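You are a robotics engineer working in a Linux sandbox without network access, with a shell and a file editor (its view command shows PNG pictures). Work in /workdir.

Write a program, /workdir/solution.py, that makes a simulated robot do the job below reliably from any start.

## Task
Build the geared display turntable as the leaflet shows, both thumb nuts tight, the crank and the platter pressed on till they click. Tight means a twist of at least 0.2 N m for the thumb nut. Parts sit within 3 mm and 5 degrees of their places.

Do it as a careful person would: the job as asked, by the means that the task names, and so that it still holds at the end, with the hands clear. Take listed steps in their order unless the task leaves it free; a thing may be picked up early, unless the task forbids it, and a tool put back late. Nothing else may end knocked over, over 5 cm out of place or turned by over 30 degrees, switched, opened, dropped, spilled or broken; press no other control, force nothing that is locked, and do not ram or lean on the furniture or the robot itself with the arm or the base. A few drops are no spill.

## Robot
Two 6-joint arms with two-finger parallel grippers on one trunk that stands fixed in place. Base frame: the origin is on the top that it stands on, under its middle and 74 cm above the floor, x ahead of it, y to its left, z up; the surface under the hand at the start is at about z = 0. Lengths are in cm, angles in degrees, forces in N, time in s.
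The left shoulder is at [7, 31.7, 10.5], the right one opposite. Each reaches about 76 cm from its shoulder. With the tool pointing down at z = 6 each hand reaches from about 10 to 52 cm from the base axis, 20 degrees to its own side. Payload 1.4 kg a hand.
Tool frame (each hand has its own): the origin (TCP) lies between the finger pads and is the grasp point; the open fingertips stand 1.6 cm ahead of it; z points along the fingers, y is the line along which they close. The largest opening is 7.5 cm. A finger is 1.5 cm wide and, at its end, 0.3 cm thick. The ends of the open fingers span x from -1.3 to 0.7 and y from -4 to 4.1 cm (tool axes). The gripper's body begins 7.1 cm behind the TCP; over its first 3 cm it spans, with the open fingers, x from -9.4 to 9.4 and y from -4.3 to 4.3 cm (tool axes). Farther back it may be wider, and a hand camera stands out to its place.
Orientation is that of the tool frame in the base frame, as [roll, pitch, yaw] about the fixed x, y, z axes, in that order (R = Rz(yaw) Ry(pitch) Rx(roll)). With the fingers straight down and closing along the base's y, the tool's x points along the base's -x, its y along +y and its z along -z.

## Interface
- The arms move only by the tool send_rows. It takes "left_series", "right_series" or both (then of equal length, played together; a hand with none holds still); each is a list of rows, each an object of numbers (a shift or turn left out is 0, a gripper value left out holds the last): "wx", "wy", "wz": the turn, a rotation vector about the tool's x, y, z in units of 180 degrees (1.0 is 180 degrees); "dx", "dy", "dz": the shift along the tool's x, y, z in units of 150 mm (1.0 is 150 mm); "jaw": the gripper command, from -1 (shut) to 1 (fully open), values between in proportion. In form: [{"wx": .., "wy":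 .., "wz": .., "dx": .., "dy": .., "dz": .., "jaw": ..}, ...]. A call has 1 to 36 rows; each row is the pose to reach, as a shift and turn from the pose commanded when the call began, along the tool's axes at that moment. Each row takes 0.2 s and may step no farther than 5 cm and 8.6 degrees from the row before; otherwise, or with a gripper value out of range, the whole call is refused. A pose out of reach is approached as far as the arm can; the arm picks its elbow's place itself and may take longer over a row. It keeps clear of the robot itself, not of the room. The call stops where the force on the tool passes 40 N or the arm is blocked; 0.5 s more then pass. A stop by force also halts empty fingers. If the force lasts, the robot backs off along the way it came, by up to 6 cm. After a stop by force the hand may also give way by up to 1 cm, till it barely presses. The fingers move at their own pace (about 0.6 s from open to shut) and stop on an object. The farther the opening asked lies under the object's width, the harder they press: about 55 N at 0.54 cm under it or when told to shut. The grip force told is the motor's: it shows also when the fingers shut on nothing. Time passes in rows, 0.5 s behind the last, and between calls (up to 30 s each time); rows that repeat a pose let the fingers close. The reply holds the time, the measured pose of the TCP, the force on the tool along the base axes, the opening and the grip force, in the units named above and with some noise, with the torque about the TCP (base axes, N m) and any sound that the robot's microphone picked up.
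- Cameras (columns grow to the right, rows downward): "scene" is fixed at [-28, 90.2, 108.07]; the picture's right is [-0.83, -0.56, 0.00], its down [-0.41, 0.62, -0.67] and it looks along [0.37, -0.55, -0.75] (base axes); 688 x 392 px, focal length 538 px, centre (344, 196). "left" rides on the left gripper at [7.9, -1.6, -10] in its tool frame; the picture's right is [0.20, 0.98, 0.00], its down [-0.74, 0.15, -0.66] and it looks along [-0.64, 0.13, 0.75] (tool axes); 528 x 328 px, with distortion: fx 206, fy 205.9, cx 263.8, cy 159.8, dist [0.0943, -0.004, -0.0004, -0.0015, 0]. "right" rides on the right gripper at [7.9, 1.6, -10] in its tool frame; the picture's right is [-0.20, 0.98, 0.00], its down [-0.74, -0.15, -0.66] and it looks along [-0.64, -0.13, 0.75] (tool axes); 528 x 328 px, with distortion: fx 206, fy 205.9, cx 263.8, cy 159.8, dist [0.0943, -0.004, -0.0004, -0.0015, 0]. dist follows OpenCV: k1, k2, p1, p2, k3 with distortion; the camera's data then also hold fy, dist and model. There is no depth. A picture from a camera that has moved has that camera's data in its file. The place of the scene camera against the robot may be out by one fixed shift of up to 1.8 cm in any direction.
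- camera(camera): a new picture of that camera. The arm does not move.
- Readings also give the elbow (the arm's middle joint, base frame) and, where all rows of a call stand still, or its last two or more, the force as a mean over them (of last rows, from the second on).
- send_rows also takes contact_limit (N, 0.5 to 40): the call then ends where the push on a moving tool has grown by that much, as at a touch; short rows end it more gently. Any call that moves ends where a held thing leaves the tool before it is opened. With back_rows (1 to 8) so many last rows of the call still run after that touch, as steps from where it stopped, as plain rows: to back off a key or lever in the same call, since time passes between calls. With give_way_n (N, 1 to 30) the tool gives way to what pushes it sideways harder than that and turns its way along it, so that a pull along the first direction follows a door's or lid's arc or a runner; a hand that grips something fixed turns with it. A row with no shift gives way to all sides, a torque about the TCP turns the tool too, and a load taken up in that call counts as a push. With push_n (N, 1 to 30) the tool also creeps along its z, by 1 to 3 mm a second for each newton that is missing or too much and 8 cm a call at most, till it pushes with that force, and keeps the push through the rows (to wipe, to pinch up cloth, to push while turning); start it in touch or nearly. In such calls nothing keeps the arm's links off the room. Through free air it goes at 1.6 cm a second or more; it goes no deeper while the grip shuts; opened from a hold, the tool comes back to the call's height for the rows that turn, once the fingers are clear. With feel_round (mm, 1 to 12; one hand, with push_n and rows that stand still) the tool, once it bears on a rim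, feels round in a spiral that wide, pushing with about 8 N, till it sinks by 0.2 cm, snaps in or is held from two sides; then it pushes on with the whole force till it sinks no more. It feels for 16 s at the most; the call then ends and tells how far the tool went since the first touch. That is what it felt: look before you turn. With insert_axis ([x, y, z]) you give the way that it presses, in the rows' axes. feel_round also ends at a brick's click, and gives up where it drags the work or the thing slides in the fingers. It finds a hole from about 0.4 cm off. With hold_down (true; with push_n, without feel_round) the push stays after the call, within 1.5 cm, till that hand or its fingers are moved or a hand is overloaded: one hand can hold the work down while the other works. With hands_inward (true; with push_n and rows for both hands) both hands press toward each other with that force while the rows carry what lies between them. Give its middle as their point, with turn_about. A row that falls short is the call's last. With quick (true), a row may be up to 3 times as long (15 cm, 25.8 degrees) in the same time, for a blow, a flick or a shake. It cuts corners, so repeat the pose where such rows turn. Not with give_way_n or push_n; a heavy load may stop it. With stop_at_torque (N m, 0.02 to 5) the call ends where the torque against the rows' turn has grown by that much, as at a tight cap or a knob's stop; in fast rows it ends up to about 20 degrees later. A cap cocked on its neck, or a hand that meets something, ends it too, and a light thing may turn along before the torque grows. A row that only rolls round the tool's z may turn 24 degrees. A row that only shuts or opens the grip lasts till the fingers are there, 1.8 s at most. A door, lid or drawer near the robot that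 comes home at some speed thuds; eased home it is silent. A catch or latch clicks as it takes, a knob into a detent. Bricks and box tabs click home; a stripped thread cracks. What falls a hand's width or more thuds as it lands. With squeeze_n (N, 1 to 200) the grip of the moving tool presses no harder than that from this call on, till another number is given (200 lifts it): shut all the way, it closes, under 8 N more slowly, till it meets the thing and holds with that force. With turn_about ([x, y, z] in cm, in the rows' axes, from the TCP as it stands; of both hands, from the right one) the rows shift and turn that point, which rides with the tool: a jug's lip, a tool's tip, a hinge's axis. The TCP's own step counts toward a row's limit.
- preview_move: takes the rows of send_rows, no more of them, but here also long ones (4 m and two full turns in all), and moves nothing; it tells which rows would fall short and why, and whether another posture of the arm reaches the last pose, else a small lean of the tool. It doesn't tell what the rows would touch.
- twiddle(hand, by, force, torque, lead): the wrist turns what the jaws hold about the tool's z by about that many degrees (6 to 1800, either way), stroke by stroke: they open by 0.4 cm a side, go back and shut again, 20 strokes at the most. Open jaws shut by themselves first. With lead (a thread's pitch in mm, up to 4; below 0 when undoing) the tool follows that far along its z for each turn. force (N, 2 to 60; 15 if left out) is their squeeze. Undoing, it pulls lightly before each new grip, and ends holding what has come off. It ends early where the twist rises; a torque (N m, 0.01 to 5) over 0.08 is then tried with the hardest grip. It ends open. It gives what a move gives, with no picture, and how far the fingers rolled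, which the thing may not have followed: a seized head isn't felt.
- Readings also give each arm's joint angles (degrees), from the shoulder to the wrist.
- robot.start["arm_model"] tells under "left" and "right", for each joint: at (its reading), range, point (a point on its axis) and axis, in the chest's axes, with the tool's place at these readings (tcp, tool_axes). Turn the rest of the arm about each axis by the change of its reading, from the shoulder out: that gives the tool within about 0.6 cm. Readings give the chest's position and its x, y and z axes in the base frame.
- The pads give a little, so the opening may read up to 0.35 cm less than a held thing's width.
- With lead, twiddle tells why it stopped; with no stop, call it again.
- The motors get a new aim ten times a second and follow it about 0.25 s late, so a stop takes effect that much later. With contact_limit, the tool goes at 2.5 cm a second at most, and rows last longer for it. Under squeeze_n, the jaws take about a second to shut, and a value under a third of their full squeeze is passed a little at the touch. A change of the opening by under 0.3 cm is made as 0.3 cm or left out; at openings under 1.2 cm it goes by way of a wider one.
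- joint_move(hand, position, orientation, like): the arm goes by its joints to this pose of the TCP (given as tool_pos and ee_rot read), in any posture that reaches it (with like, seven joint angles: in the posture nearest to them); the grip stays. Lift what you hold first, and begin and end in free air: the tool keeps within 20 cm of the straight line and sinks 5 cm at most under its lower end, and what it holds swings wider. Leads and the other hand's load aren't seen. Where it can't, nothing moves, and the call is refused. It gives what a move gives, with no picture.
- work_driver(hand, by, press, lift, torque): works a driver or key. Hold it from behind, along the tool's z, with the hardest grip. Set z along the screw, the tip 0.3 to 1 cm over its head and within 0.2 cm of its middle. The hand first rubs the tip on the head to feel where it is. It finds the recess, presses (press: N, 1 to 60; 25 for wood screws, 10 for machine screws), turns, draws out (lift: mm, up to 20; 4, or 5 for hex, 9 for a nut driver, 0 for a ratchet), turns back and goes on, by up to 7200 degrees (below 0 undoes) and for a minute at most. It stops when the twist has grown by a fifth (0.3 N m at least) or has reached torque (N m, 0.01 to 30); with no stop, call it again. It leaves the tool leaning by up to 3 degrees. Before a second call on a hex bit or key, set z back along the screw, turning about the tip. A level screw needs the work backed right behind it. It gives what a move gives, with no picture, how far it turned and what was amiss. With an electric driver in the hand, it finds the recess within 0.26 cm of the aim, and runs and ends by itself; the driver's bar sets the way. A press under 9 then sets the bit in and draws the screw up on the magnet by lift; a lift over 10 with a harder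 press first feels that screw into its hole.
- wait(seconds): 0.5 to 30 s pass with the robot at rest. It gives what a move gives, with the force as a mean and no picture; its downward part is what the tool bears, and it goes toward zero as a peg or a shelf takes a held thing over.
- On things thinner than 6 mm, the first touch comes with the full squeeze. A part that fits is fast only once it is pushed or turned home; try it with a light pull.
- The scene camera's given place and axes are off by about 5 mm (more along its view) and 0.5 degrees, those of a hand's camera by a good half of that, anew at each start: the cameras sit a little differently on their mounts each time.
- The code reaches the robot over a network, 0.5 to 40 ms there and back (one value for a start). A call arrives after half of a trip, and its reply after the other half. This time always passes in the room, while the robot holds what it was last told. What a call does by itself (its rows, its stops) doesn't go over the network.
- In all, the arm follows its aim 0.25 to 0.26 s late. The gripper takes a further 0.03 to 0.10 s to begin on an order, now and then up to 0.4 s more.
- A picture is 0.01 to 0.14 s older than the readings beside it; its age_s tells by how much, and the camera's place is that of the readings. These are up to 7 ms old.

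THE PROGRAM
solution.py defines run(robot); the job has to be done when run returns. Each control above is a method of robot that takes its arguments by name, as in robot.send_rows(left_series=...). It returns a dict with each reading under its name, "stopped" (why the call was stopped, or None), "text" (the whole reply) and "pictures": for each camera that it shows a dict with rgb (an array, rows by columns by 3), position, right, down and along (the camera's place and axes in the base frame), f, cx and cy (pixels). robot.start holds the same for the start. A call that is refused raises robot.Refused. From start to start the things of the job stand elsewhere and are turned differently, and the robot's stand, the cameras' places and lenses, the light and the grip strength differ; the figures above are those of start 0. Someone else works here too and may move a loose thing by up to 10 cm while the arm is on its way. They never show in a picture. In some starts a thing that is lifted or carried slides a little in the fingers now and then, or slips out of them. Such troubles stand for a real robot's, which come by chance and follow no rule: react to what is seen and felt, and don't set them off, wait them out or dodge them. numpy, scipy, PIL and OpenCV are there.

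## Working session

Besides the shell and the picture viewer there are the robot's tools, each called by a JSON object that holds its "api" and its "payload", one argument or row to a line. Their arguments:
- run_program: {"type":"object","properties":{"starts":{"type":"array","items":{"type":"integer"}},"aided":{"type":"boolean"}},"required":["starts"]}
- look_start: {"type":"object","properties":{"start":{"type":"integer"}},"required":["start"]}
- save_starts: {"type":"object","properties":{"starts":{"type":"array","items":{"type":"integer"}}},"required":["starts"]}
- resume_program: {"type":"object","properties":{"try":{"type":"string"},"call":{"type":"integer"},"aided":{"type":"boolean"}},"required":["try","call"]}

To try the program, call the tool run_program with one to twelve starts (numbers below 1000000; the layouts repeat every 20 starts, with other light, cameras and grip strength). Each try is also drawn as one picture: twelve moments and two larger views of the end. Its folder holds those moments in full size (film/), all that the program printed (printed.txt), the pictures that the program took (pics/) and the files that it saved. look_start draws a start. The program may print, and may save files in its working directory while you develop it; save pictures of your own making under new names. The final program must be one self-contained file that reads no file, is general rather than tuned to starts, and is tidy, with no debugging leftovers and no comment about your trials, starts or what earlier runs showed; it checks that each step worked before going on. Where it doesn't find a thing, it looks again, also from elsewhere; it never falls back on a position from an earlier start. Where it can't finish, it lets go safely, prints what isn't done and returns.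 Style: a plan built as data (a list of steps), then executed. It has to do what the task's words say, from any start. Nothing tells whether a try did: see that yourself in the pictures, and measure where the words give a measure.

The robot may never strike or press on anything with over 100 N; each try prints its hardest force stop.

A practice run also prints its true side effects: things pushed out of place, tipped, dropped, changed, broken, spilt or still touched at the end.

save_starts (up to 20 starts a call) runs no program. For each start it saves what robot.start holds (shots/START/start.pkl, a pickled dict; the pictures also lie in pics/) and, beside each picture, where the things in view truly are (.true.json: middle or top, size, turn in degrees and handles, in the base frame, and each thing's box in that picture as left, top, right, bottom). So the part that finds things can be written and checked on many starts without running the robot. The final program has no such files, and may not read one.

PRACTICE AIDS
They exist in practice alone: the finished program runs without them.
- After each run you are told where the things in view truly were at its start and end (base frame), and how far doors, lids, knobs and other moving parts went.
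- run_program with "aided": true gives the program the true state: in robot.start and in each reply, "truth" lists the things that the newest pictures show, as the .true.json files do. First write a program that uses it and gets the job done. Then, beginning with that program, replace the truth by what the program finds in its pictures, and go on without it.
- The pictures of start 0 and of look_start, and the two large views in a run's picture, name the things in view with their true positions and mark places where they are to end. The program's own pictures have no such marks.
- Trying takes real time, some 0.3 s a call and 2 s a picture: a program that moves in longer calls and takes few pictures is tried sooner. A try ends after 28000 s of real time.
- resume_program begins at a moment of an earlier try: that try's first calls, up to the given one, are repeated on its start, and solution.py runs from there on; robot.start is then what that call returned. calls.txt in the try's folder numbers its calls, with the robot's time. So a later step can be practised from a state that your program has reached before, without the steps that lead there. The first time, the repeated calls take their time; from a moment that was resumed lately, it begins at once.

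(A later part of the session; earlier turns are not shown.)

```bash
cd /workdir && cat src/j_plan.py
```

```text
# ---------------------------------------------------------------- the job

# An entry tells where along a part and how high a hole meets its pin, how deep it must sink, and the pin if that is loose.
Entry = namedtuple('Entry', 'x height depth pin')
Step = namedtuple('Step', 'name kind x seat entries seating')

TIGHT = 0.38        # N m as read, which leaves room for the wrist's friction above the 0.2 that is asked
ATTEMPTS = 6
SETBACKS = (Trouble, np.linalg.LinAlgError)
THREAD_TURNS = 6    # from the start of the thread to the nut's seat

PLAN = [
    Step('red axle', AXLE, RED_X, PLATE_TOP, [Entry(0, BUSH_TOP, 0.35, None)], 'lower'),
    Step('yellow axle', AXLE, YELLOW_X, PLATE_TOP, [Entry(0, BUSH_TOP, 0.35, None)], 'lower'),
    Step('blue axle', AXLE, BLUE_X, PLATE_TOP, [Entry(0, BUSH_TOP, 0.35, None)], 'lower'),
    Step('yellow gear', DOUBLE_GEAR, YELLOW_X, BUSH_TOP, [Entry(0, AXLE_TOP, 0.35, 'yellow axle')], 'lower'),
    Step('red gear', SMALL_GEAR, RED_X, BUSH_TOP, [Entry(0, AXLE_TOP, 0.35, 'red axle')], 'lower'),
    Step('blue gear', TALL_GEAR, BLUE_X, BUSH_TOP, [Entry(0, AXLE_TOP, 0.35, 'blue axle')], 'lower'),
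    Step('first spacer', SPACER, -STUD_X, FOOT_TOP, [Entry(0, STUD_TOP, 0.35, None)], 'lower'),
    Step('second spacer', SPACER, STUD_X, FOOT_TOP, [Entry(0, STUD_TOP, 0.35, None)], 'lower'),
    Step('bridge', BRIDGE, 0, BRIDGE_SEAT, [Entry(BLUE_X, BLUE_TOP, 0.35, 'blue gear'), Entry(RED_X, RED_TOP, 0.15, 'red gear')], 'rock'),
    Step('first thumb nut', NUT, -STUD_X, NUT_SEAT, [Entry(0, STUD_TOP, 0.15, None)], 'start_thread'),
    Step('second thumb nut', NUT, STUD_X, NUT_SEAT, [Entry(0, STUD_TOP, 0.15, None)], 'start_thread'),
    Step('crank', CRANK, RED_X, 5.2, [Entry(0, RED_TOP, 0.3, 'red gear')], 'press'),
    Step('platter', PLATTER, BLUE_X, 6.4, [Entry(0, BLUE_TOP, 0.3, 'blue gear')], 'press'),
]


def seat_of(step):
    return pose((step.x, 0, step.seat))


def proud(step, part):
    """How far the part, or the bridge's higher end, stands above its seat."""
    return max(apply(part.T, (x * (part.kind is BRIDGE), 0, 0))[2] for x in (-STUD_X, STUD_X)) - step.seat


class Job(Handling):
    """Carries out the steps of the plan."""

    def __init__(self, robot, plan):
        super().__init__(robot)
        self.parts = [Part(step.name, step.kind) for step in plan]

    def part(self, name):
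        return next(part for part in self.parts if part.name == name)

    def spot(self, step, entry):
        """Where on the base the part's origin is as a hole meets its pin."""
        spot = np.array([step.x, 0, entry.height])
        if entry.pin:
            pin = self.part(entry.pin)
            leaning = apply(pin.local, UP * pin.kind.height)[:2] - (step.x + entry.x, 0)
            spot[:2] += 0.7 * np.clip(leaning, -0.25, 0.25)
        return spot

    def fetch(self, step, part):
        """Picks the part up; where no grip serves for its seat too, it is first moved to a handier place."""
        grip = self.plan_grip(part, self.base.T @ seat_of(step))
        if not grip:
            grip = self.plan_grip(part)
            if grip:
                self.pick(part, grip)
                self.set_down(part)
                self.search(part, seat_of(step))
                grip = self.plan_grip(part, self.base.T @ seat_of(step))
        if not grip:
            raise Trouble('no grip serves for the %s' % part.name)
        self.pick(part, grip)

    def approach(self, step, part):
        """Brings the part over its place, with the free hand's camera on it."""
        hand, grip, first = part.carrier, part.grip, step.entries[0]

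        def low():
            return grasp_pose(grip.point, self.base.T @ seat_of(step), grip.placing, grip.pitch)

        self.go(hand, hand.tool(self.above(hand, low(), insist=True)))
        self.locate(hand, self.base)
        self.go(hand, shifted(low(), UP * min(RISE, first.height + 2 - step.seat)))
        busy = [hand.q, self.line(hand, low())[-1], self.above(hand, low(), hand.q, insist=True)]
        for _ in range(3):
            self.withdraw()
            self.post(self.other(hand), part, apply(self.base.T, (step.x + first.x, 0, first.height)), busy)
            if len(self.watch(part, sure=False)) == 2:
                break
        self.hover(part, self.spot(step, first), (first.x, 0, 0), 0.9, 0.08)

    def enter(self, step, part, entry):
        """Gets one of the part's holes onto its pin; after a miss it tries nearer and farther, where the cameras are least sure."""
        hand, hole = part.carrier, (entry.x, 0, 0)
        sight = unit((part.T - hand.T @ hand.mount)[:3, 3] * (1, 1, 0)) @ self.base.T[:3, :3]
        for offset in (0, 0.15, -0.15, 0):
            for across in (0.03, 0.04, 0.05, 0.07):
                views = self.watch(part)
                if entry.pin and across == 0.03:
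                    self.refit_fitted(self.part(entry.pin), views)
                if self.hover(part, self.spot(step, entry) + sight * offset, hole, 0.3, across):
                    break
            hand.bear_down(apply(part.local, hole), apply(part.T, hole)[2] - entry.height + entry.depth + 0.25, 5)
            self.watch(part)
            if apply(part.T, hole)[2] < entry.height - entry.depth:
                return
            self.rise(hand, entry.height + 0.5 - min(entry.height, apply(part.T, hole)[2]), learn=False)
        raise Trouble('the %s does not go on' % part.name)

    def lower(self, step, part):
        """Lets the part down onto its seat; a gear that lands on its neighbour's teeth is turned a little."""
        hand, seat = part.carrier, np.array([step.x, 0, step.seat])
        for twist in (0, 5, -10, 15, -20):
            if twist and part.kind.wheels:
                self.move(hand, [hand.joints_for(spun(hand.T, part.T[:3, 3], twist), hand.q)], learn=False)
                hand.bear_down(TIPS, part.T[2, 3] - step.seat, 4)
            else:
                self.sink(part, seat + UP * 0.05, 5 + abs(twist) / 4)
            self.watch(part)
            if proud(step, part) < 0.45:
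                return
        raise Trouble('the %s does not go down' % part.name)

    def rock(self, step, part):
        """Works the bridge, which the shafts now guide, down over the studs."""
        hand = part.carrier
        for strength in (1.5, 1.5, 2, 2, 2.5, 2.5, 3, 3):
            hand.bear_down(TIPS, proud(step, part) + 0.2, 4)
            self.watch(part)
            if proud(step, part) < 0.3:
                return
            hand.wiggle(TIPS, 3.5, strength)
        raise Trouble('the %s does not go down' % part.name)

    def start_thread(self, step, part):
        part.carrier.bear_down(TIPS, 0.3, 3)
        self.watch(part)

    def press(self, step, part):
        """Presses the part down its shaft until it clicks."""
        hand, clicks = part.carrier, self.link.clicks
        self.withdraw()
        for force in (30, 36):
            hand.bear_down(part.local[:3, 3], 4.0, force, lambda: self.link.clicks > clicks)
            hand.send([(hand.aim + hand.slack()) / 2] + [hand.slack()] * 2)
            if self.link.clicks > clicks:
                part.amends = shifted(np.eye(4), UP * (step.seat - (hand.T @ part.local)[2, 3]))
                return
        raise Trouble('the %s did not click' % part.name)

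    def let_go(self, step, part):
        """Leaves the part on the base and looks at how it and the gears stand."""
        hand, T = part.carrier, part.T
        self.open_up(hand, part)
        part.put(T, self.base)
        self.rise(hand, 3)
        views = self.stereo([self.other(hand), hand])
        fit = self.fit_part(part, views, part.T, spread_of((0.1, 0.1, 0.3), (2, 2, 0.5)))
        part.put(fit.T)
        part.fitted = step.seating == 'press' or fit.share > 0.38 and self.seated(step, part)
        if not part.fitted:
            raise Trouble('the %s is not seen on its seat' % part.name)
        for other in self.parts:
            if other.fitted and other.kind.wheels and other is not part:
                self.refit_fitted(other, views)

    def screw(self, step, part):
        """Runs a nut down stroke by stroke, in a grip that slips before it strains the thread, and tightens it."""
        part.put(self.base.T @ seat_of(step))
        hand, pitch, headings = self.plan_strokes(part, part.grip.hand)

        def stroke(count):
            path = [None]
            for heading in headings[:count]:
                path.append(hand.joints_for(grasp_pose(NUT.grasp, part.T, heading, pitch), path[-1]))
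                if path[-1] is None:
                    raise Trouble('the %s is out of reach' % part.name)
            return path[1:]

        self.park(self.other(hand))
        self.go(hand, shifted(hand.tool(stroke(1)[0]), UP * 2), opening=opening_for(NUT))
        self.locate(hand, self.base)
        self.move(hand, self.line(hand, hand.tool(stroke(1)[0]), 0.5))
        snug, most = part.turns > 0, part.turns + THREAD_TURNS + 3
        while part.turns < most:
            snug = snug or part.turns > THREAD_TURNS - 0.6
            self.look(hand, self.base)
            path = stroke(11 if snug else len(headings))
            hand.settle(path[0], PAD, 0.12, 0.15)
            if snug and self.tighten(hand):
                break
            hand.send([hand.aim] * 6, opening=0, squeeze_n=22)
            if not hand.holds(NUT):
                part.lose()
                raise Trouble('the %s is not on its stud' % part.name)
            part.turns += (headings[0] - headings[len(path) - 1]) / 360
            self.move(hand, path[1:], learn=False, extra=np.array([hand.push_aim(-2 * UP, PAD, q=q) for q in path[1:]]))
            snug = hand['ft_torque'][2] > 0.13
            hand.send([hand.slack()] * 3, opening=opening_for(NUT))
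            self.move(hand, path[::-1])
        else:
            raise Trouble('the %s does not get tight' % part.name)
        self.rise(hand, 3)
        if part.turns < THREAD_TURNS - 2.5:
            raise Trouble('the %s is stuck above its seat' % part.name)

    def tighten(self, hand):
        """Twists the nut between the fingers with a bounded torque; tells whether it held against that."""
        hand.send([hand.aim] * 4, opening=0, squeeze_n=200)
        start, twists = hand.q, [0, 0]
        while len(twists) < 16 and min(twists[-2:]) < TIGHT and (len(twists) < 5 or max(twists) > TIGHT / 2):
            goal = hand.joints_for(spun(hand.T, apply(hand.T, PAD), -1.0), hand.q)
            self.move(hand, [goal], learn=False, rest=3, extra=hand.push_aim((0, 0, 0), PAD, (0, 0, -TIGHT - 0.05)))
            twists.append(hand['ft_torque'][2])
        hand.send([hand.slack()] * 3)
        hand.send([hand.aim] * 3, opening=opening_for(NUT))
        if min(twists[-2:]) < TIGHT:
            self.move(hand, [start])
        return min(twists[-2:]) >= TIGHT

    def mount(self, step, part):
        self.approach(step, part)
        for entry in step.entries:
            self.enter(step, part, entry)
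        getattr(self, step.seating)(step, part)
        self.let_go(step, part)

    def seated(self, step, part):
        """Whether the part stands on its pin as far down as it goes by itself."""
        T, allowed = inverse(self.base.T) @ part.T, {NUT: 1.2, AXLE: 1.0, BRIDGE: 0.38}.get(part.kind, 0.6)
        return norm(T[:2, 3] - (step.x, 0)) < 0.6 and proud(step, part) < allowed and lean(T) < 12

    def back_off(self, part):
        """After trouble: takes the hands off the work; a part that is neither fitted nor held counts as lost."""
        with contextlib.suppress(*SETBACKS):
            self.withdraw()
        for hand in self.hands.values():
            with contextlib.suppress(*SETBACKS):
                hand.send([hand.slack()] * 2)
                if hand is part.carrier and not hand.holds(part.kind):
                    part.lose()
                if hand is not part.carrier:
                    hand.send([hand.aim] * 2, opening=max(hand.width, opening_for(part.kind)))
                self.move(hand, self.lift_off(hand))
        if not part.fitted and isinstance(part.carrier, Fixture):
            part.lose()

    def take_stock(self, step, part, attempt):
        """Finds again what has gone out of sight; a grip that has failed repeatedly is given up."""
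        held = isinstance(part.carrier, Hand)
        if not self.base.in_sight:
            self.study(self.other(part.carrier) if held else self.hands[part.kind.side], self.base.T[:3, 3])
        if held and attempt == 3 and part.kind is not AXLE:
            self.set_down(part)
        if part.carrier is None:
            self.search(part, seat_of(step))
            part.fitted = step.seating != 'press' and self.seated(step, part)

    def carry_out(self, step):
        """Does one step and tells whether it worked; after trouble it puts things right and tries again."""
        part = self.part(step.name)
        for attempt in range(ATTEMPTS):
            try:
                self.take_stock(step, part, attempt)
                if not part.fitted:
                    if not isinstance(part.carrier, Hand):
                        self.fetch(step, part)
                    self.mount(step, part)
                if part.kind is NUT:
                    self.screw(step, part)
                return True
            except SETBACKS as trouble:
                print('%s: %s' % (step.name, trouble))
                self.back_off(part)
        return False

    def get_bearings(self):
        """Surveys the table, if need be again from other viewpoints; tells whether that worked."""
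        for nearer in (0, 4, -4):
            try:
                self.survey(nearer)
                return True
            except SETBACKS as trouble:
                print('survey: %s' % trouble)
        return False

    def stand_down(self):
        """Sets down what is still held and takes the hands clear."""
        for part in self.parts:
            if isinstance(part.carrier, Hand):
                with contextlib.suppress(*SETBACKS):
                    self.set_down(part)
        for hand in self.hands.values():
            with contextlib.suppress(*SETBACKS):
                self.park(hand)


def run(robot):
    job, to_do = Job(robot, PLAN), list(PLAN)
    if job.get_bearings():
        while to_do and job.carry_out(to_do[0]):
            to_do.pop(0)
    job.stand_down()
    print('Not done: %s.' % ', '.join(step.name for step in to_do) if to_do else 'The turntable is built.')
```

```bash
cd /workdir && cat src/h_seeing.py
```

```text
# ---------------------------------------------------------------- finding things

CELL = 0.5
GROUND = np.stack(np.meshgrid(np.arange(0, 52, CELL), np.arange(-56, 62, CELL), [0.8], indexing='ij'), -1)[:, :, 0]
WOOD = COLOUR[PAINT['wood']]


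def from_above(view):
    """The table's colours on the ground grid, and how much each cell's is worth."""
    points = GROUND.reshape(-1, 3)
    seen = view.shows(points).reshape(GROUND.shape[:2])
    seen = cv2.erode(seen.astype(np.uint8), np.ones((5, 5)), borderValue=1)
    return sample(view.rgb, view.project(GROUND)), seen * np.clip((55 - norm(GROUND - view.eye)) / 25, 0, 1) ** 2


def white_balance(views):
    """Gains that give the table, which fills most of the pictures, its usual hue."""
    colours = np.vstack([rgb[(worth > 0.3) & (GROUND[..., 0] < 42)] for rgb, worth in map(from_above, views)])
    colours = colours[(colours.max(1) < 245) & (colours.max(1) > 70)]
    warmth = colours[:, 0] / colours[:, 2].clip(1)
    wood = colours[warmth > np.percentile(warmth, 40)]
    gains = np.median(WOOD / wood.clip(1) * (wood.sum(1) / WOOD.sum())[:, None], 0)
    return gains / gains.mean()


def ground_map(views):
    """Per cell: how unlike wood it is, how dark, how red and how blue; and how well it was seen."""
    total, weight = 0, 0
    for rgb, worth in map(from_above, views):
        if not worth.any():
            continue
        hue, light = tint(rgb), rgb.sum(-1)
        warmth = hue[..., 0] - hue[..., 2]
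        burnt = np.clip((rgb.max(-1) - 235) / 20, 0, 1)
        unlike = np.clip((np.maximum(72 - 45 * burnt - warmth, warmth - 170)) / 40, 0, 1)
        woody = (worth * (1 - unlike) + 1e-4).astype(np.float32)
        usual = cv2.GaussianBlur(light * woody, (0, 0), 12) / cv2.GaussianBlur(woody, (0, 0), 12)
        marks = [unlike, np.clip((0.8 - light / usual) / 0.25, 0, 1) * unlike,
                 np.clip((hue[..., 0] - hue[..., 1] - 90) / 90, 0, 1), np.clip((-warmth - 70) / 90, 0, 1)]
        total, weight = total + np.stack(marks, -1) * worth[..., None], weight + worth
    return (total / (weight[..., None] + 1e-6)).astype(np.float32), np.clip(weight * 4, 0, 1).astype(np.float32)


def ground_places(marks, seen, fixture, allowed, count=2):
    """The likeliest (x, y, yaw) of a fixture on the ground map."""
    offsets = np.stack(np.meshgrid(*[np.arange(-17, 17.1, CELL)] * 2, [0], indexing='ij'), -1)[:, :, 0]
    is_base, found = fixture.name == 'base', []

    def mean(image, mask):
        return cv2.filter2D(image * seen, -1, (mask / mask.sum()).astype(np.float32), borderType=cv2.BORDER_CONSTANT)

    for yaw in np.arange(0, 360 if is_base else 180, 4):
        own = (offsets @ yawed(yaw))[..., :2]
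        out = (abs(own) - fixture.size).max(-1)
        inside, rim, outside = out < -0.4, (out < -0.4) & (out > -2.5), (out > 0.4) & (out < 2)
        if is_base:
            score = mean(marks[..., 1] - 0.3, rim) + mean(0.6 - marks[..., 1], outside) + mean(marks[..., 0] - 0.5, inside)
            for x, k in ((RED_X, 2), (BLUE_X, 3)):
                score += np.clip(mean(marks[..., k] - marks[..., 5 - k], norm(own - (x, 0)) < 1.7), -0.1, 0.1)
        else:
            light = marks[..., 0] - marks[..., 1] * (1 - marks[..., 2] - marks[..., 3])
            score = mean(light - 0.5, rim) + mean(0.5 - light, outside) + mean(light - 0.5, inside)
        score[~allowed] = -9
        k = np.unravel_index(score.argmax(), score.shape)
        found.append((score[k], np.r_[GROUND[k][:2], yaw]))
    places = []
    for score, place in sorted(found, key=lambda f: -f[0]):
        if all(norm(place[:2] - p[:2]) > 4 or abs(wrapped(place[2] - p[2], 360 if is_base else 180)) > 25 for _, p in places):
            places.append((score, place))
    return places[:count]


def likeness(colour, rgb):
    """0 to 1: how much each pixel looks like a paint."""
    hue, light = tint(rgb), rgb.sum(-1)
    red, warmth = hue[..., 0] - hue[..., 1], hue[..., 0] - hue[..., 2]
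    usual = np.median(light)
    measure = {'red': (red - 100) / 90, 'blue': (-warmth - 70) / 90,
               'yellow': np.minimum(hue[..., 1] - hue[..., 2] - 85, 170 - red) / 60,
               'black': np.minimum((0.5 - light / usual) / 0.15, (90 - abs(warmth)) / 40),
               'steel': cv2.erode(np.minimum((light / usual - 0.3) / 0.15, (130 - abs(warmth - 25)) / 40), np.ones((3, 3))),
               'white': (light / usual - 0.6) * np.clip((130 - abs(warmth)) / 70, 0, 1)}
    return np.clip(measure[colour], 0, 1)


def spots(spot, views, around, floor, count=6):
    """Places within 24 cm of around where the pictures agree on a disc of that colour and size, the best first."""
    steps = np.arange(-24, 24.1, 0.25)
    grid = np.stack(np.meshgrid(around[0] + steps, around[1] + steps, [floor + spot.height], indexing='ij'), -1)[:, :, 0]
    radius = np.hypot(*np.meshgrid(*[np.arange(-20, 21) * 0.25] * 2))
    inside = (radius < spot.radius - 0.1) & (radius > spot.radius - 1.3)
    outside = (radius > spot.radius + 0.15) & (radius < spot.radius + 0.8)
    kernel = (inside / inside.sum() - outside / outside.sum()).astype(np.float32)
    total, weight = 0, 0.15
    for view in views:
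        coarse = view.shows(grid[::4, ::4].reshape(-1, 3)).reshape(grid[::4, ::4].shape[:2])
        seen = cv2.resize(cv2.erode(coarse.astype(np.float32), np.ones((2, 2))), grid.shape[1::-1])
        like = sample(likeness(spot.colour, view.rgb).astype(np.float32), view.project(grid))
        worth = seen * np.minimum(1, 25 / norm(grid - view.eye)) ** 2
        total, weight = total + like * worth, weight + worth
    score = cv2.filter2D((total / weight).astype(np.float32), -1, kernel)
    peaks = np.argwhere((score == cv2.dilate(score, np.ones((7, 7)))) & (score > 0.04))
    return [grid[i, j, :2] for i, j in sorted(peaks, key=lambda k: -score[tuple(k)])[:count]]


def turned_to_match(part, T, views, around):
    """T turned about its z so that the part's teeth, or its handle, lie as the pictures show them."""
    kind = part.kind
    if kind is CRANK:
        turns = [T @ pose(rotation=yawed(a)) for a in range(0, 360, 10)]
        handle = kind.body.solids[-1]
        levels = [(*handle.at, z) for z in np.linspace(handle.z0 + 0.2, handle.z1 - 0.1, 4)]
        return min(turns, key=lambda U: sum((sample(v.rgb, v.project(apply(U, levels))).max(-1)).sum() for v in views))
    angles, yaws = np.arange(0, 360, 1.5) * DEG, np.arange(-90, 90, 0.25) * DEG
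    agreement = -1e-3 * abs(yaws)
    for toothed in kind.wheels:
        radius, teeth, wave = np.mean(toothed.radii), 2 * np.pi / toothed.pitch, 0
        ring = apply(T, np.c_[radius * np.cos(angles), radius * np.sin(angles), np.full(len(angles), toothed.z1 + 0.02)])
        for view in views:
            seen = view.shows(ring, around + [kind.plain.at(T)])
            if seen.sum() > 20:
                vivid = np.ptp(sample(view.rgb, view.project(ring[seen])), axis=-1)
                wave = wave + (vivid - vivid.mean()) @ np.exp(1j * teeth * (angles[seen] - toothed.first))
        agreement = agreement + np.cos(teeth * yaws - np.angle(wave)) * (wave != 0)
    return T @ pose(rotation=yawed(yaws[agreement.argmax()] / DEG))


class Eyes(Table):
    """Finds the base, the trays and the parts with the hands' cameras."""

    NOISE = np.diag(np.r_[[0.025] * 3, [0.07 * DEG] * 3] ** 2)

    def with_hands(self, view, hand):
        other, to_camera = self.other(hand), inverse(hand.mount)
        view.riding = hand_bodies(to_camera, hand.width) + \
            [part.body(to_camera @ part.local) for part in self.parts if part.carrier is hand]
        view.passing = hand_bodies(other.T, other.width) + [part.body() for part in self.parts if part.carrier is other]
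        return view

    def snap(self, hand):
        view = self.with_hands(hand.picture(), hand)
        view.anchor = None
        return view

    def marks(self, fixture):
        """What places a camera against a fixture: its own edges and those of the parts fitted to it."""
        return fixture.bodies() + [part.body() for part in self.parts if part.fitted and part.carrier is fixture]

    def look(self, hand, fixture):
        """A picture whose camera is placed by the fixture in it; view.anchor is None if that failed."""
        view = self.snap(hand)
        for search in (False, True):
            view.T, H = hand.camera(fixture)
            spread = H @ self.belief.P @ H.T + self.NOISE
            if search:
                wide = spread_of((0.8, 0.8, 0.3), (0.7, 0.7, 4), lever=view.eye - fixture.T[:3, 3])
                spread = spread + wide @ wide.T
            if self.anchor(view, fixture, np.linalg.cholesky(spread), enough=0.72 + search):
                break
        fixture.in_sight = bool(view.anchor)
        return view

    def locate(self, hand, fixture):
        """As look, where the fixture has to be seen."""
        view = self.look(hand, fixture)
        if not view.anchor:
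            raise Trouble('the %s is not where it was' % fixture.name)
        return view

    def anchor(self, view, fixture, root, enough=2.0):
        """Fits the camera to a fixture and tells the belief."""
        start = view.T
        fit = Fitter([view], self.standing(), root, marks=self.marks(fixture)).run(3, enough)
        if fit.share < 0.5 or fit.found < 22:
            view.T = start
            return False
        relative = inverse(fixture.T) @ fit.T
        noise = np.linalg.inv(fit.certainty * (1 if fixture is self.base else 0.15) + np.diag(np.r_[[1 / 20] * 3, [1.0] * 3] ** 2)) + self.NOISE

        def observe():
            camera, H = view.hand.camera(fixture)
            return gap(fixture.T @ relative, camera), H

        miss, H = observe()
        if miss @ np.linalg.solve(H @ self.belief.P @ H.T + noise, miss) > 40:
            fixture.may_have_moved(1.0, 5.0)
            self.belief.loosen(view.hand.play, np.full(6, 0.2))
        self.belief.update(observe, noise)
        H = observe()[1]
        view.anchor, view.relative, view.doubt = fixture, relative, H @ self.belief.P @ H.T + self.NOISE
        view.T = fixture.T @ relative
        return True

    def fit_mount(self, hand, views):
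        """Finds where the camera truly sits from the fingers in its pictures."""
        own = [copy.copy(view) for view in views]
        for view in own:
            view.T, view.riding, view.passing = hand.told_mount, [], []
        fingers = Body('fingers', [s.moved((0, side * views[0].width / 2, 0)) for side in (-1, 1) for s in FINGERS[side].solids])
        fit = Fitter(own, [PALM], spread_of(0.3, 0.25, lever=-hand.told_mount[:3, 3]), body=fingers).run(3)
        if fit.share > 0.5:
            self.belief.reset(hand.mounting, gap(inverse(fit.T) @ hand.told_mount, hand.told_mount),
                              np.diag(np.r_[[0.04] * 3, [0.15 * DEG] * 3] ** 2))

    def sweep(self, hand, nearer):
        """Pictures of the hand's half of the table."""
        side, views = np.sign(hand.shoulder[1]), []
        for x, y, heading in ((27, 31, 0), (25, 33, 70), (27, 39, -70), (25, 25, -80), (24, 14, -30), (24, 9, -85)):
            self.go(hand, pose((x - nearer, side * y, 16), attitude(side * heading, 5)), opening=FULL_OPENING)
            views.append(self.snap(hand))
        self.park(hand)
        return views

    def viewpoint(self, hand, target, heading, pitch, distance, pixel=(0, -0.27)):
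        """The tool's pose that puts target at a place in the picture (in focal lengths from its centre)."""
        R = attitude(heading, pitch)
        eye = np.asarray(target) - distance * R @ hand.mount[:3, :3] @ unit((*pixel, 1))
        return pose(eye - R @ hand.mount[:3, 3], R)

    def visit(self, hand, target, swings=(0, 50, -50)):
        """Takes the camera to see target from several sides; yields at each."""
        for swing in swings:
            for distance, pitch, less in itertools.product((29, 26, 23), (8, 20, 32), (1, 0.5)):
                T = self.viewpoint(hand, target, bearing(target - hand.shoulder) + swing * less, pitch, distance)
                q = hand.joints_for(T)
                if q is not None and hand.chain.room(q) > 3 and T[2, 3] > 11 and \
                        min(self.surroundings(hand)(q, FULL_OPENING)) > 2.5:
                    self.go(hand, T, opening=FULL_OPENING)
                    yield
                    break

    def settle_on(self, view, fixture, places):
        """Takes the first of some rough places for a fixture that bears a close fit."""
        start, fits = view.T, []
        for place in places:
            view.T, T = start, pose((*place[:2], 0), yawed(place[2]))
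            marks = [mark.at(T @ inverse(fixture.T) @ mark.T) for mark in self.marks(fixture)]
            fit = Fitter([view], marks, spread_of((0.7, 0.7, 1.2), 2.5, lever=view.eye - T[:3, 3]), marks=marks).run(3)
            fits.append((fit.found * fit.share, fit, place))
        _, fit, place = max(fits, key=lambda f: f[0])
        view.T = start
        if fit.share < 0.58 or fit.found < 40:
            return False
        self.belief.reset(fixture.state, place, np.diag([25.0, 25.0, 100.0]))
        view.T, fixture.known = fit.T, True
        return self.anchor(view, fixture, spread_of(0.5, 1.5), enough=0)

    def free_ground(self, fixture, side=0):
        allowed = (GROUND[..., 0] > 8) & (GROUND[..., 0] < 42) & (GROUND[..., 1] * side >= 0)
        for other in self.fixtures:
            if other.known and other is not fixture:
                allowed &= other.beyond(GROUND) > 2
        return allowed

    def find_fixture(self, hand, fixture, views):
        """Picks a fixture out of overview pictures and studies it from several sides."""
        side = 0 if fixture is self.base else hand.shoulder[1]
        allowed, fixture.known = self.free_ground(fixture, side), False
        overview = ground_map(views)
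        for _ in range(3):
            rough = ground_places(*overview, fixture, allowed)[0][1]
            studied, near = [], allowed & (norm(GROUND[..., :2] - rough[:2]) < 7)
            allowed = allowed & ~near
            for _ in self.visit(hand, np.r_[rough[:2], 1]):
                if fixture.known:
                    view = self.look(hand, fixture)
                else:
                    view = self.snap(hand)
                    places = [p for _, p in ground_places(*ground_map([view]), fixture, near)]
                    places += [p + (0, 0, 180) for p in places]
                    if fixture is self.trays['right']:      # it looks the same both ways round
                        places = [p for p in places if abs(wrapped(p[2] - bearing(fixture.T[:3, 0]))) <= 90]
                    self.settle_on(view, fixture, places)
                studied.append(view)
            if fixture.known:
                return [view for view in studied if view.anchor]
        raise Trouble('the %s was not found' % fixture.name)

    def fit_part(self, part, views, T, root, thorough=True, slip=None):
        """Fits a part to pictures; thorough also searches around T and for the way it is turned."""
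        around = self.standing(but=part)
        if thorough and (part.kind.wheels or part.kind is CRANK):
            rough = Fitter(views, around, root, body=part.kind.plain.at(T, part.name), slip=slip).run(2).T
            T = turned_to_match(part, rough, views, around)
            root = np.linalg.cholesky(root @ root.T + np.diag([0, 0, 0, 0, 0, (3 * DEG) ** 2]))
            return Fitter(views, around, root, body=part.body(T), slip=slip).run(0)
        return Fitter(views, around, root, body=part.body(T), slip=slip).run(3, 2.0 if thorough else 0.6)

    def floor_at(self, points):
        on_tray = np.any([tray.beyond(points) < -0.2 for tray in self.trays.values()], 0)
        return np.where(on_tray, TRAY_FLOOR, PLATE_TOP * (self.base.beyond(points) < -0.2))

    def standing_guesses(self, part, views, around):
        """Where a part may be standing, each with the spread of that guess."""
        tray = self.trays[part.kind.side]
        if part.kind is BRIDGE:
            root = spread_of((0.25, 0.2, 0.1), (0.5, 0.3, 0.7), tray.T[:3, :3])
            return [(tray.T @ pose(rotation=yawed(a)) @ pose(BRIDGE_REST, yawed(b)), root) for a in (0, 180) for b in (0, 180)]
        taken = [other.T[:2, 3] for other in self.parts if other is not part and isinstance(other.carrier, Fixture)]
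        if part.kind is AXLE:
            places = [T for T in (tray.T @ pose(at) for at in RACK_PLACES) if all(norm(T[:2, 3] - q) > 1 for q in taken)]
            return [(T, spread_of(0.08, 1)) for T in places]
        places = [p for p in spots(part.kind.spot, views, around, TRAY_FLOOR, 8)
                  if all(norm(p - q) > 1.3 for q in taken) and p[0] < self.leaflet() + 6 and self.base.beyond(p) > -3]
        return [(pose((*p, self.floor_at(p))), spread_of((0.35, 0.35, 0.12), (3, 3, 0.5))) for p in places[:4]]

    def best_guess(self, part, views, guesses, least, enough=np.inf):
        """The pose, fitted from one of the guesses, that the pictures bear out best; None if they bear out none."""
        best, most = None, least
        for T, root in guesses:
            fits = [self.fit_part(part, [view], T, root) for view in views]
            worth = sum(max(0, fit.share - 0.5) * min(fit.found, 45) for fit in fits)
            if worth > most:
                best, most = max(fits, key=lambda fit: (fit.share - 0.4) * min(fit.found, 45)).T, worth
            if most > enough:
                break
        return best

    def survey(self, nearer):
        """Finds the base, the trays and the parts; nearer shifts the viewpoints toward the robot."""
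        for part in self.parts:
            part.lose()
        for hand in self.hands.values():
            self.park(hand)
        sweeps = {side: self.sweep(hand, nearer) for side, hand in self.hands.items()}
        for side, hand in self.hands.items():
            hand.gains = hand.gains * white_balance(sweeps[side])
            for view in sweeps[side]:
                view.balance(hand.gains)
            self.fit_mount(hand, sweeps[side][::2])
        for side, hand in self.hands.items():
            if self.base.known:
                for _ in self.visit(hand, self.base.T[:3, 3] + UP):
                    self.look(hand, self.base)
            else:
                self.find_fixture(hand, self.base, sweeps['left'] + sweeps['right'])
            studied = self.find_fixture(hand, self.trays[side], sweeps[side])
            self.park(hand)
            for view in studied:
                view.T = view.anchor.T @ view.relative
            for part in self.parts:
                if part.kind.side == side and part.kind is not AXLE:
                    guesses = self.standing_guesses(part, studied, self.trays[side].T[:3, 3])
                    T = self.best_guess(part, studied, guesses, 4, np.inf if part.kind is BRIDGE else 14)
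                    if T is None:
                        part.local = self.trays[side].T
                    else:
                        part.put(T, self.trays[side])
        if any(part.kind is BRIDGE and part.carrier and part.local[1, 3] > 0 for part in self.parts):
            self.belief.x[self.trays['right'].state][2] += 180
            for part in self.parts:
                if part.carrier is self.trays['right']:
                    part.local = pose(rotation=yawed(180)) @ part.local
        for part, place in zip([p for p in self.parts if p.kind is AXLE], RACK_PLACES):
            part.carrier, part.local = self.trays['left'], pose(place)
```

```bash
cd /workdir && cat src/f_belief.py; cat dev.py; cat exp5.py
```

```text
# ---------------------------------------------------------------- where things truly are

class Belief:
    """Kalman filter over what the arms' readings miss and where the base and trays stand."""

    def __init__(self):
        self.x, self.P = np.zeros(0), np.zeros((0, 0))

    def add(self, mean, deviation):
        mean, deviation = np.broadcast_arrays(mean, deviation)
        self.x, self.P = np.r_[self.x, mean], block_diag(self.P, np.diag(deviation ** 2.0))
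        return slice(len(self.x) - len(mean), len(self.x))

    def reset(self, where, mean, covariance):
        self.x[where], self.P[where], self.P[:, where] = mean, 0, 0
        self.P[where, where] = covariance

    def loosen(self, where, deviation):
        self.P[where, where] += np.diag(np.square(deviation))

    def fade(self, where, keep, deviation):
        self.x[where] *= keep
        self.P[where] *= keep[:, None]
        self.P[:, where] *= keep
        self.loosen(where, deviation * np.sqrt(1 - keep ** 2))

    def update(self, observe, noise):
        """observe() gives the miss of a measurement and its slope at the present state."""
        prior = self.x.copy()
        for _ in range(3):
            miss, H = observe()
            gain = self.P @ H.T @ np.linalg.inv(H @ self.P @ H.T + noise)
            self.x[:] = prior + gain @ (miss + H @ (self.x - prior))
        rest = np.eye(len(prior)) - gain @ H
        self.P = rest @ self.P @ rest.T + gain @ noise @ gain.T


class Fixture:
    """The base or a tray: it stands level on the table."""

    def __init__(self, belief, bodies):
        self.belief, self.shapes, self.name = belief, bodies, bodies[0].name
        self.size = bodies[0].solids[0].corners().max(0)[:2]
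        self.state, self.known, self.in_sight = belief.add(0.0, np.ones(3)), False, True

    @property
    def T(self):
        x, y, yaw = self.belief.x[self.state]
        return pose((x, y, 0), yawed(yaw))

    def bodies(self):
        return [shape.at(self.T) for shape in self.shapes]

    def beyond(self, points):
        """How far points lie outside its outline."""
        own = (np.asarray(points)[..., :2] - self.T[:2, 3]) @ self.T[:2, :2]
        return (abs(own) - self.size).max(-1)

    def may_have_moved(self, shift, degrees):
        self.belief.loosen(self.state, (shift, shift, degrees))


class Part:
    """A loose part; it rides on a fixture or in a hand. amends is what the latest pictures add to the hand's pose."""

    def __init__(self, name, kind):
        self.name, self.kind, self.carrier = name, kind, None
        self.local, self.amends, self.fitted, self.grip = np.eye(4), np.eye(4), False, None
        self.grasped, self.share = np.eye(4), 0.0       # how it last surely lay in the fingers, and how well that fitted
        self.posts, self.sightings = [], []             # from where it has been watched, and where it was thought to have fallen
        self.grips, self.turns = [], 0.0                # the grips tried on it, and how far it has been screwed on

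    @property
    def T(self):
        return self.amends @ self.carrier.T @ self.local if self.carrier else self.local

    def put(self, T, carrier=None):
        self.carrier = carrier or self.carrier
        self.local, self.amends = inverse(self.carrier.T) @ T, np.eye(4)

    def lose(self):
        """From now on its pose only tells where it was last known to be."""
        self.local, self.carrier, self.fitted, self.turns = self.T, None, False, 0.0

    def body(self, T=None):
        return self.kind.body.at(self.T if T is None else T, self.name)


class Hand(Arm):
    """An arm in true coordinates: its readings are corrected by the belief."""

    PLAY = 0.12         # degrees that a joint lies off for no known reason
    LOAD = (-4, 0, -14)

    def __init__(self, link, side, belief):
        self.belief, self.flank, self.way_back = belief, np.zeros(6), []
        super().__init__(link, side)
        self.lens = View(link.reading['pictures'][side])
        self.told_mount = inverse(self.chain.tool(self.q)) @ self.lens.told
        self.offsets = belief.add(0.0, np.array([1.6, 1.5, 1.5, 2.2, 2.2, 2.5]))
        self.sag = belief.add(np.array([0, 0.4, 0.6, 0.2, 0.2, 0]), np.array([0.01, 0.4, 0.6, 0.4, 0.3, 0.01]))
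        self.backlash = belief.add(np.array([0.14, 0, 0, 0.05, 0.05, 0.08]), np.array([0.06, 0.04, 0.04, 0.1, 0.1, 0.1]))
        self.play = belief.add(0.0, np.full(6, self.PLAY))
        self.mounting = belief.add(0.0, np.r_[[0.3] * 3, [0.3 * DEG] * 3])
        self.pictured, self.gains = self.q.copy(), np.ones(3)

    def read(self):
        before = self.q
        super().read()
        self.flank = np.clip(self.flank + (self.q - before) / 0.15, -1, 1)

    def holds(self, kind):
        return -0.6 < self.width - kind.width < 0.3

    def lever(self, q):
        return -self.chain.jacobian(q, self.LOAD)[1][2] / DEG / 30

    def true_joints(self, q):
        x = self.belief.x
        return q + x[self.offsets] + x[self.sag] * self.lever(q) - x[self.backlash] * self.flank + x[self.play]

    def tool(self, q):
        return self.chain.tool(self.true_joints(q))

    def room(self, q):
        """Degrees left to the nearest joint limit, as read or in truth."""
        return min(self.chain.room(q), self.chain.room(self.true_joints(q)))

    @property
    def T(self):
        return self.tool(self.q)

    @property
    def mount(self):
        return nudged(self.told_mount, self.belief.x[self.mounting])

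    def joints_for(self, T, near=None):
        """The readings at which the tool is truly at T, or None."""
        if near is None:
            out = bearing(T[:3, 3] - 4.5 * T[:3, 0] - 18 * T[:3, 2] - self.shoulder)
            sign = np.sign(self.chain.axes[0, 2])
            near = np.array([sign * out, 25, 74, 75, 90, sign * wrapped(out - bearing(T[:3, 1]) + 90)])
        true = self.chain.solve(T, near)
        if true is None:
            return None
        q = 2 * true - self.true_joints(true)
        return q + true - self.true_joints(q)

    def camera(self, fixture):
        """The camera's pose, and its twist against a fixture per unit of each state."""
        T, J = self.chain.jacobian(self.true_joints(self.q), self.mount[:3, 3])
        camera, H = T @ self.mount, np.zeros((6, len(self.belief.x)))
        H[:, self.offsets] = H[:, self.play] = J
        H[:, self.sag], H[:, self.backlash] = J * self.lever(self.q), -J * self.flank
        H[:, self.mounting] = np.kron(np.eye(2), T[:3, :3])
        H[:, fixture.state] = -np.c_[np.eye(6)[:, :2], np.r_[np.cross(UP, camera[:3, 3] - fixture.T[:3, 3]), UP] * DEG]
        return camera, H

    def picture(self):
        view = View(self.link.call('camera', camera=self.side)['pictures'][self.side])
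        moved = abs(self.q - self.pictured)
        self.belief.fade(self.play, 0.98 * np.exp(-moved / 3 - moved.max() / 15), self.PLAY)
        self.pictured = self.q.copy()
        view.T, view.hand, view.width = self.T @ self.mount, self, self.width
        view.balance(self.gains)
        return view

    def elbow_room(self, q):
        """The room between the hand and its own upper arm, as the robot's guard takes it to be."""
        balls = self.balls(q, [FULL_OPENING], told=True)
        return apart(balls.hand, balls.upper_arm)

    def stretched(self, q, need):
        """The posture q, with the tool moved outward until the hand has that much room."""
        for _ in range(12):
            T = self.tool(q)
            outward = unit((T[:3, 3] - self.shoulder) * (1, 1, 0))
            farther = self.joints_for(shifted(T, 0.7 * outward), q) if self.elbow_room(q) < need - 0.01 else None
            if farther is None:
                break
            q = farther
        return q

    def leeway(self, high, lows):
        """Asks the robot how much nearer to the shoulder, up to 1.5 cm, the hand could come at postures reached from high."""
        inward, depths = unit((self.shoulder - self.tool(lows[-1])[:3, 3]) * (1, 1, 0)), np.arange(0.5, 1.6, 0.25)
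        way = [self.chain.tool(q) for q in np.linspace(self.aim, high, 5)[1:]]
        poses = [T for q in lows for T in (self.chain.tool(q), shifted(self.tool(q), -inward))]
        trials = [shifted(T, inward * depth) for depth in depths for T in poses]
        short = re.search(r'short: row ([\d, ]+)', self.link.call('preview_move', **self.series(way + trials))['text'])
        barred = [int(row) - len(way) - 1 for row in short[1].split(',') if int(row) > len(way)] if short else []
        return depths[barred[0] // len(poses)] - 0.25 if barred else depths[-1]

    def shell(self, *postures):
        """The whole arm in these postures: as it truly is, and as the robot's own guard takes it to be."""
        return [np.vstack([np.vstack([b.fingers[::5] + (0, 0, 0, 0.4), *b[1:]])
                           for b in (self.balls(q, [FULL_OPENING], told) for q in postures)]) for told in (False, True)]

    def keeps_off(self, q, shell):
        """The room, beyond what is needed, between this arm and the other's shell."""
        return min(apart(own, other) - need for own, other, need in zip(self.shell(q), shell, (1.5, 4.8)))

    def balls(self, q, widths, told=False):
        """Balls (x, y, z, radius) that cover the fingers at these openings, the hand, the wrist and the arm."""
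        T, joints, _ = self.chain.links(q if told else self.true_joints(q))
        fingers = np.vstack([(FINGER_POINTS + (0, width / 2, 0)) * (1, side, 1) for side in (-1, 1) for width in widths])
        foot = np.r_[joints[0, :2], 4]

        def along(a, b, radius):
            return np.c_[np.linspace(a, b, int(norm(b - a) / 4) + 2), np.full(int(norm(b - a) / 4) + 2, radius)]

        return Balls(np.c_[apply(T, fingers), np.zeros(len(fingers))], np.c_[apply(T, HAND_BALLS[:, :3]), HAND_BALLS[:, 3]],
                     np.vstack([along(joints[3], joints[4], 4), along(joints[4], joints[5], 4), along(joints[2], joints[3], 4.5)]),
                     np.vstack([along(foot, joints[1], 4.5), along(joints[1], joints[2], 3.3)]))


Balls = namedtuple('Balls', 'fingers hand forearm upper_arm')


def apart(a, b):
    return (norm(a[:, None, :3] - b[:, :3]) - a[:, 3:] - b[:, 3]).min()
import pickle, os, time
class Recorder:
    """Wraps the robot: keeps every reply, and lets the program note things."""
    def __init__(s,robot): s.__dict__.update(r=robot,start=robot.start,Refused=robot.Refused,n=0,truth=[],f=open('calls.pkl','wb')); pickle.dump(robot.start,s.f); note(s,robot.start)
    def __getattr__(s,name):
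        fn=getattr(s.r,name)
        def call(**kw):
            r=fn(**kw); s.n+=1; pickle.dump((name,kw,r),s.f); s.f.flush(); note(s,r); return r
        return call
def read(run):
    f=open(f'/workdir/runs/{run}/calls.pkl','rb'); out=[]
    while True:
        try: out.append(pickle.load(f))
        except (EOFError,pickle.UnpicklingError): return out[0],out[1:]
class Done(BaseException): pass
class Replay:
    class Refused(Exception): pass
    def __init__(s,run,n=0): s.start,s.calls=read(run); s.n=n; s.truth=[]; note(s,s.start)
    def __getattr__(s,name):
        def call(**kw):
            if s.n>=len(s.calls): raise Done()
            nm,k,r=s.calls[s.n]
            if nm!=name: raise Done(f'call {s.n}: {nm} recorded, {name} asked')
            s.n+=1; note(s,r); return r
        return call
import numpy as np
np.set_printoptions(precision=2, suppress=True, linewidth=200)
NAMES={'base':'turntable base','crank':'hand crank'}
def truths(W):
    R=W.link.robot; return R.truth
def terr(W,name,T,mid):
    import core
    c=core.apply(T,mid); L=[t for t in W.link.robot.truth if t['name']==NAMES.get(name,name)]
    if not L: return None
    t=min(L,key=lambda t:np.linalg.norm(c-t['centre']))
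    return np.r_[c-t['centre'],core.wrapped(core.bearing(T[:3,0])-t['yaw']),core.lean(T),t['tilt']]
def note(R,r):
    new=r.get('truth') or []
    R.truth=[t for t in getattr(R,'truth',[]) if not any(n['name']==t['name'] and (np.linalg.norm(np.subtract(n['centre'],t['centre']))<1.2 or t['name'] not in('axle','spacer','thumb nut')) for n in new)]+new
def _names():
    import core
    named={id(v):('core',k) for k,v in vars(core).items() if isinstance(v,(core.Kind,core.Body)) or k in('BASE','GEAR_TRAY','PLATTER_TRAY')}
    return named
def save(W,path):
    named=_names(); robot=W.link.robot
    class P(pickle.Pickler):
        def persistent_id(s,o): return ('robot',) if o is robot else named.get(id(o))
    with open(path,'wb') as f: P(f).dump((W,robot.n,robot.truth))
def restore(path,robot):
    import core
    core.Fit.__new__.__defaults__=(None,)
    class U(pickle.Unpickler):
        def persistent_load(s,k): return robot if k[0]=='robot' else getattr(core,k[1])
    W,n,truth=U(open(path,'rb')).load(); robot.truth=truth; robot.base_n=n
    for p in W.parts:
        for k,v in vars(core.Part('',None)).items(): vars(p).setdefault(k,v)
    return W
def berr(W,part,T=None):
    """error of a part against the base, by the truth"""
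    import core
    R=W.link.robot; b=[t for t in R.truth if t['name']=='turntable base'][0]; B=core.pose((*b['centre'][:2],0),core.yawed(b['yaw']))
    return terr(W,part.kind.name,B@core.inverse(W.base.T)@(part.T if T is None else T),(0,0,part.kind.height/2))
def f(x): return np.round(x,2).tolist()
class Log:
    """the long log goes to log.txt, the short one is printed"""
    def __init__(s,quiet=False): s.f=open(os.devnull if quiet else 'log.txt','w')
    def __call__(s,*a): print(*a,file=s.f); s.f.flush()
def trace(R,log):
    """logs what the program believes beside the truth"""
    import core
    def wrap(cls,name,after,before=None):
        fn=getattr(cls,name); fn=getattr(fn,'orig',fn)
        def w(s,*a,**k):
            n=R.n
            try: r=fn(s,*a,**k)
            except core.Trouble as t: log(' ',name,n,R.n,'TROUBLE',t); raise
            after(s,n,r,*a,**k); return r
        w.orig=fn; setattr(cls,name,w)
    def err(s,part):
        try: e=berr(s,part); return f(e[:3]@s.base.T[:3,:3]),'tilt',e[5]
        except Exception: return (None,)
    def held(s,n,r,hand,part,views,sure):
        U=core.inverse(s.base.T)@part.T
        log('   held',R.n,len(views),f'{part.share:.2f}',f(U[:3,3]),f(core.lean(U)),'err',*err(s,part),f(part.local[:3,3]),'*' if part.grasped is part.local else '')
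    wrap(core.Handling,'refit_held',held)
    def standing(s,n,r,hand,part,*a):
        try: e=f(terr(s,part.kind.name,part.T,(0,0,part.kind.height/2))[:3])
        except Exception: e=None
        log('   stands',R.n,r,f(part.T[:3,3]),f(core.lean(part.T)),'err',e)
    wrap(core.Handling,'refit_standing',standing)
    wrap(core.Handling,'plan_grip',lambda s,n,r,*a,**k:log('  grip',len(a),r and (r.hand.side,f(r.point),r.pitch,f(r.taking),f(r.placing))))
    def found(s,n,r,part,*a):
        try: e=f(terr(s,part.kind.name,part.T,(0,0,part.kind.height/2)))
        except Exception: e=None
        log('  search',n,R.n,f(part.T[:3,3]),f(core.lean(part.T)),'err',e)
    wrap(core.Tracing,'search',found)
    wrap(core.Tracing,'study',lambda s,n,r,hand,target,*a:log('   study',n,R.n,f(target),[bool(v.anchor) for v in r]))
    wrap(core.Handling,'set_down',lambda s,n,r,part:log('  set_down',n,R.n,f(part.T[:3,3])))
    wrap(core.Handling,'pick',lambda s,n,r,part,grip:log('  pick',n,R.n,grip.hand.width))
    wrap(core.Handling,'post',lambda s,n,r,w,*a:log('  post',R.n,bool(w.way_back),f(w.T[:3,3])))
    wrap(core.Handling,'plan_strokes',lambda s,n,r,*a:log('  strokes',r[0].side,r[1],f(r[2][[0,-1]])))
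    for name in ('enter','lower','rock','start_thread','press','let_go','screw'):
        wrap(core.Job,name,lambda s,n,r,step,part,*a,name=name:log(' ',name,n,R.n,f((core.inverse(s.base.T)@part.T)[:3,3]),f(core.lean(part.T)),'err',*err(s,part)))
    wrap(core.Hand,'leeway',lambda s,n,r,high,lows:log('    leeway',R.n,r,f(lows[-1])))
    wrap(core.Hand,'wiggle',lambda s,n,r,*a:log('    wiggle',R.n,a[1:]))
    wrap(core.Job,'tighten',lambda s,n,r,*a:log('  tighten',n,R.n,r))
def main(R,FROM=None,steps=13):
    import core,traceback
    t0=time.time(); log=Log(isinstance(R,Replay)); trace(R,log); first=0
    if not isinstance(R,Replay): open('core_used.py','w').write(open(core.__file__).read())
    try:
        if FROM: W=restore(f'/workdir/runs/{FROM[0]}/state{FROM[1]}.pkl',R); first=FROM[1]
        else: W=core.Job(R,core.PLAN); assert W.get_bearings(); log('surveyed',R.n,[p.name for p in W.parts if p.carrier is None])
        for k in range(first,steps):
            save(W,f'state{k}.pkl'); log('STEP',k,core.PLAN[k].name,R.n,round(time.time()-t0),round(time.process_time()))
            if not W.carry_out(core.PLAN[k]): print('GAVE UP',k); break
        W.stand_down()
        print('END',R.n,round(time.time()-t0),round(time.process_time()))
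    except Exception as e:
        log(traceback.format_exc()); print('FAILED at',R.n,repr(e))
def at(run,k):
    """the job as it stood at step k of a run, on a replay of that run"""
    R=Replay(run); W=restore(f'/workdir/runs/{run}/state{k}.pkl',R); R.n=R.base_n; return W,R
import dev,core,numpy as np
from core import *
def main(R,repeats=3):
    orig=Job.carry_out
    def carry_out(W,step):
        ok=orig(W,step)
        if step.name=='bridge':
            part=W.part('bridge')
            for k in range(repeats):
                if not ok: break
                part.fitted=False
                if k==1: part.lose(); W.search(part,seat_of(step))
                part.posts=part.posts[-1:] if k==2 else []
                ok=orig(W,step)
        return ok
    Job.carry_out=carry_out
    dev.main(R)
```

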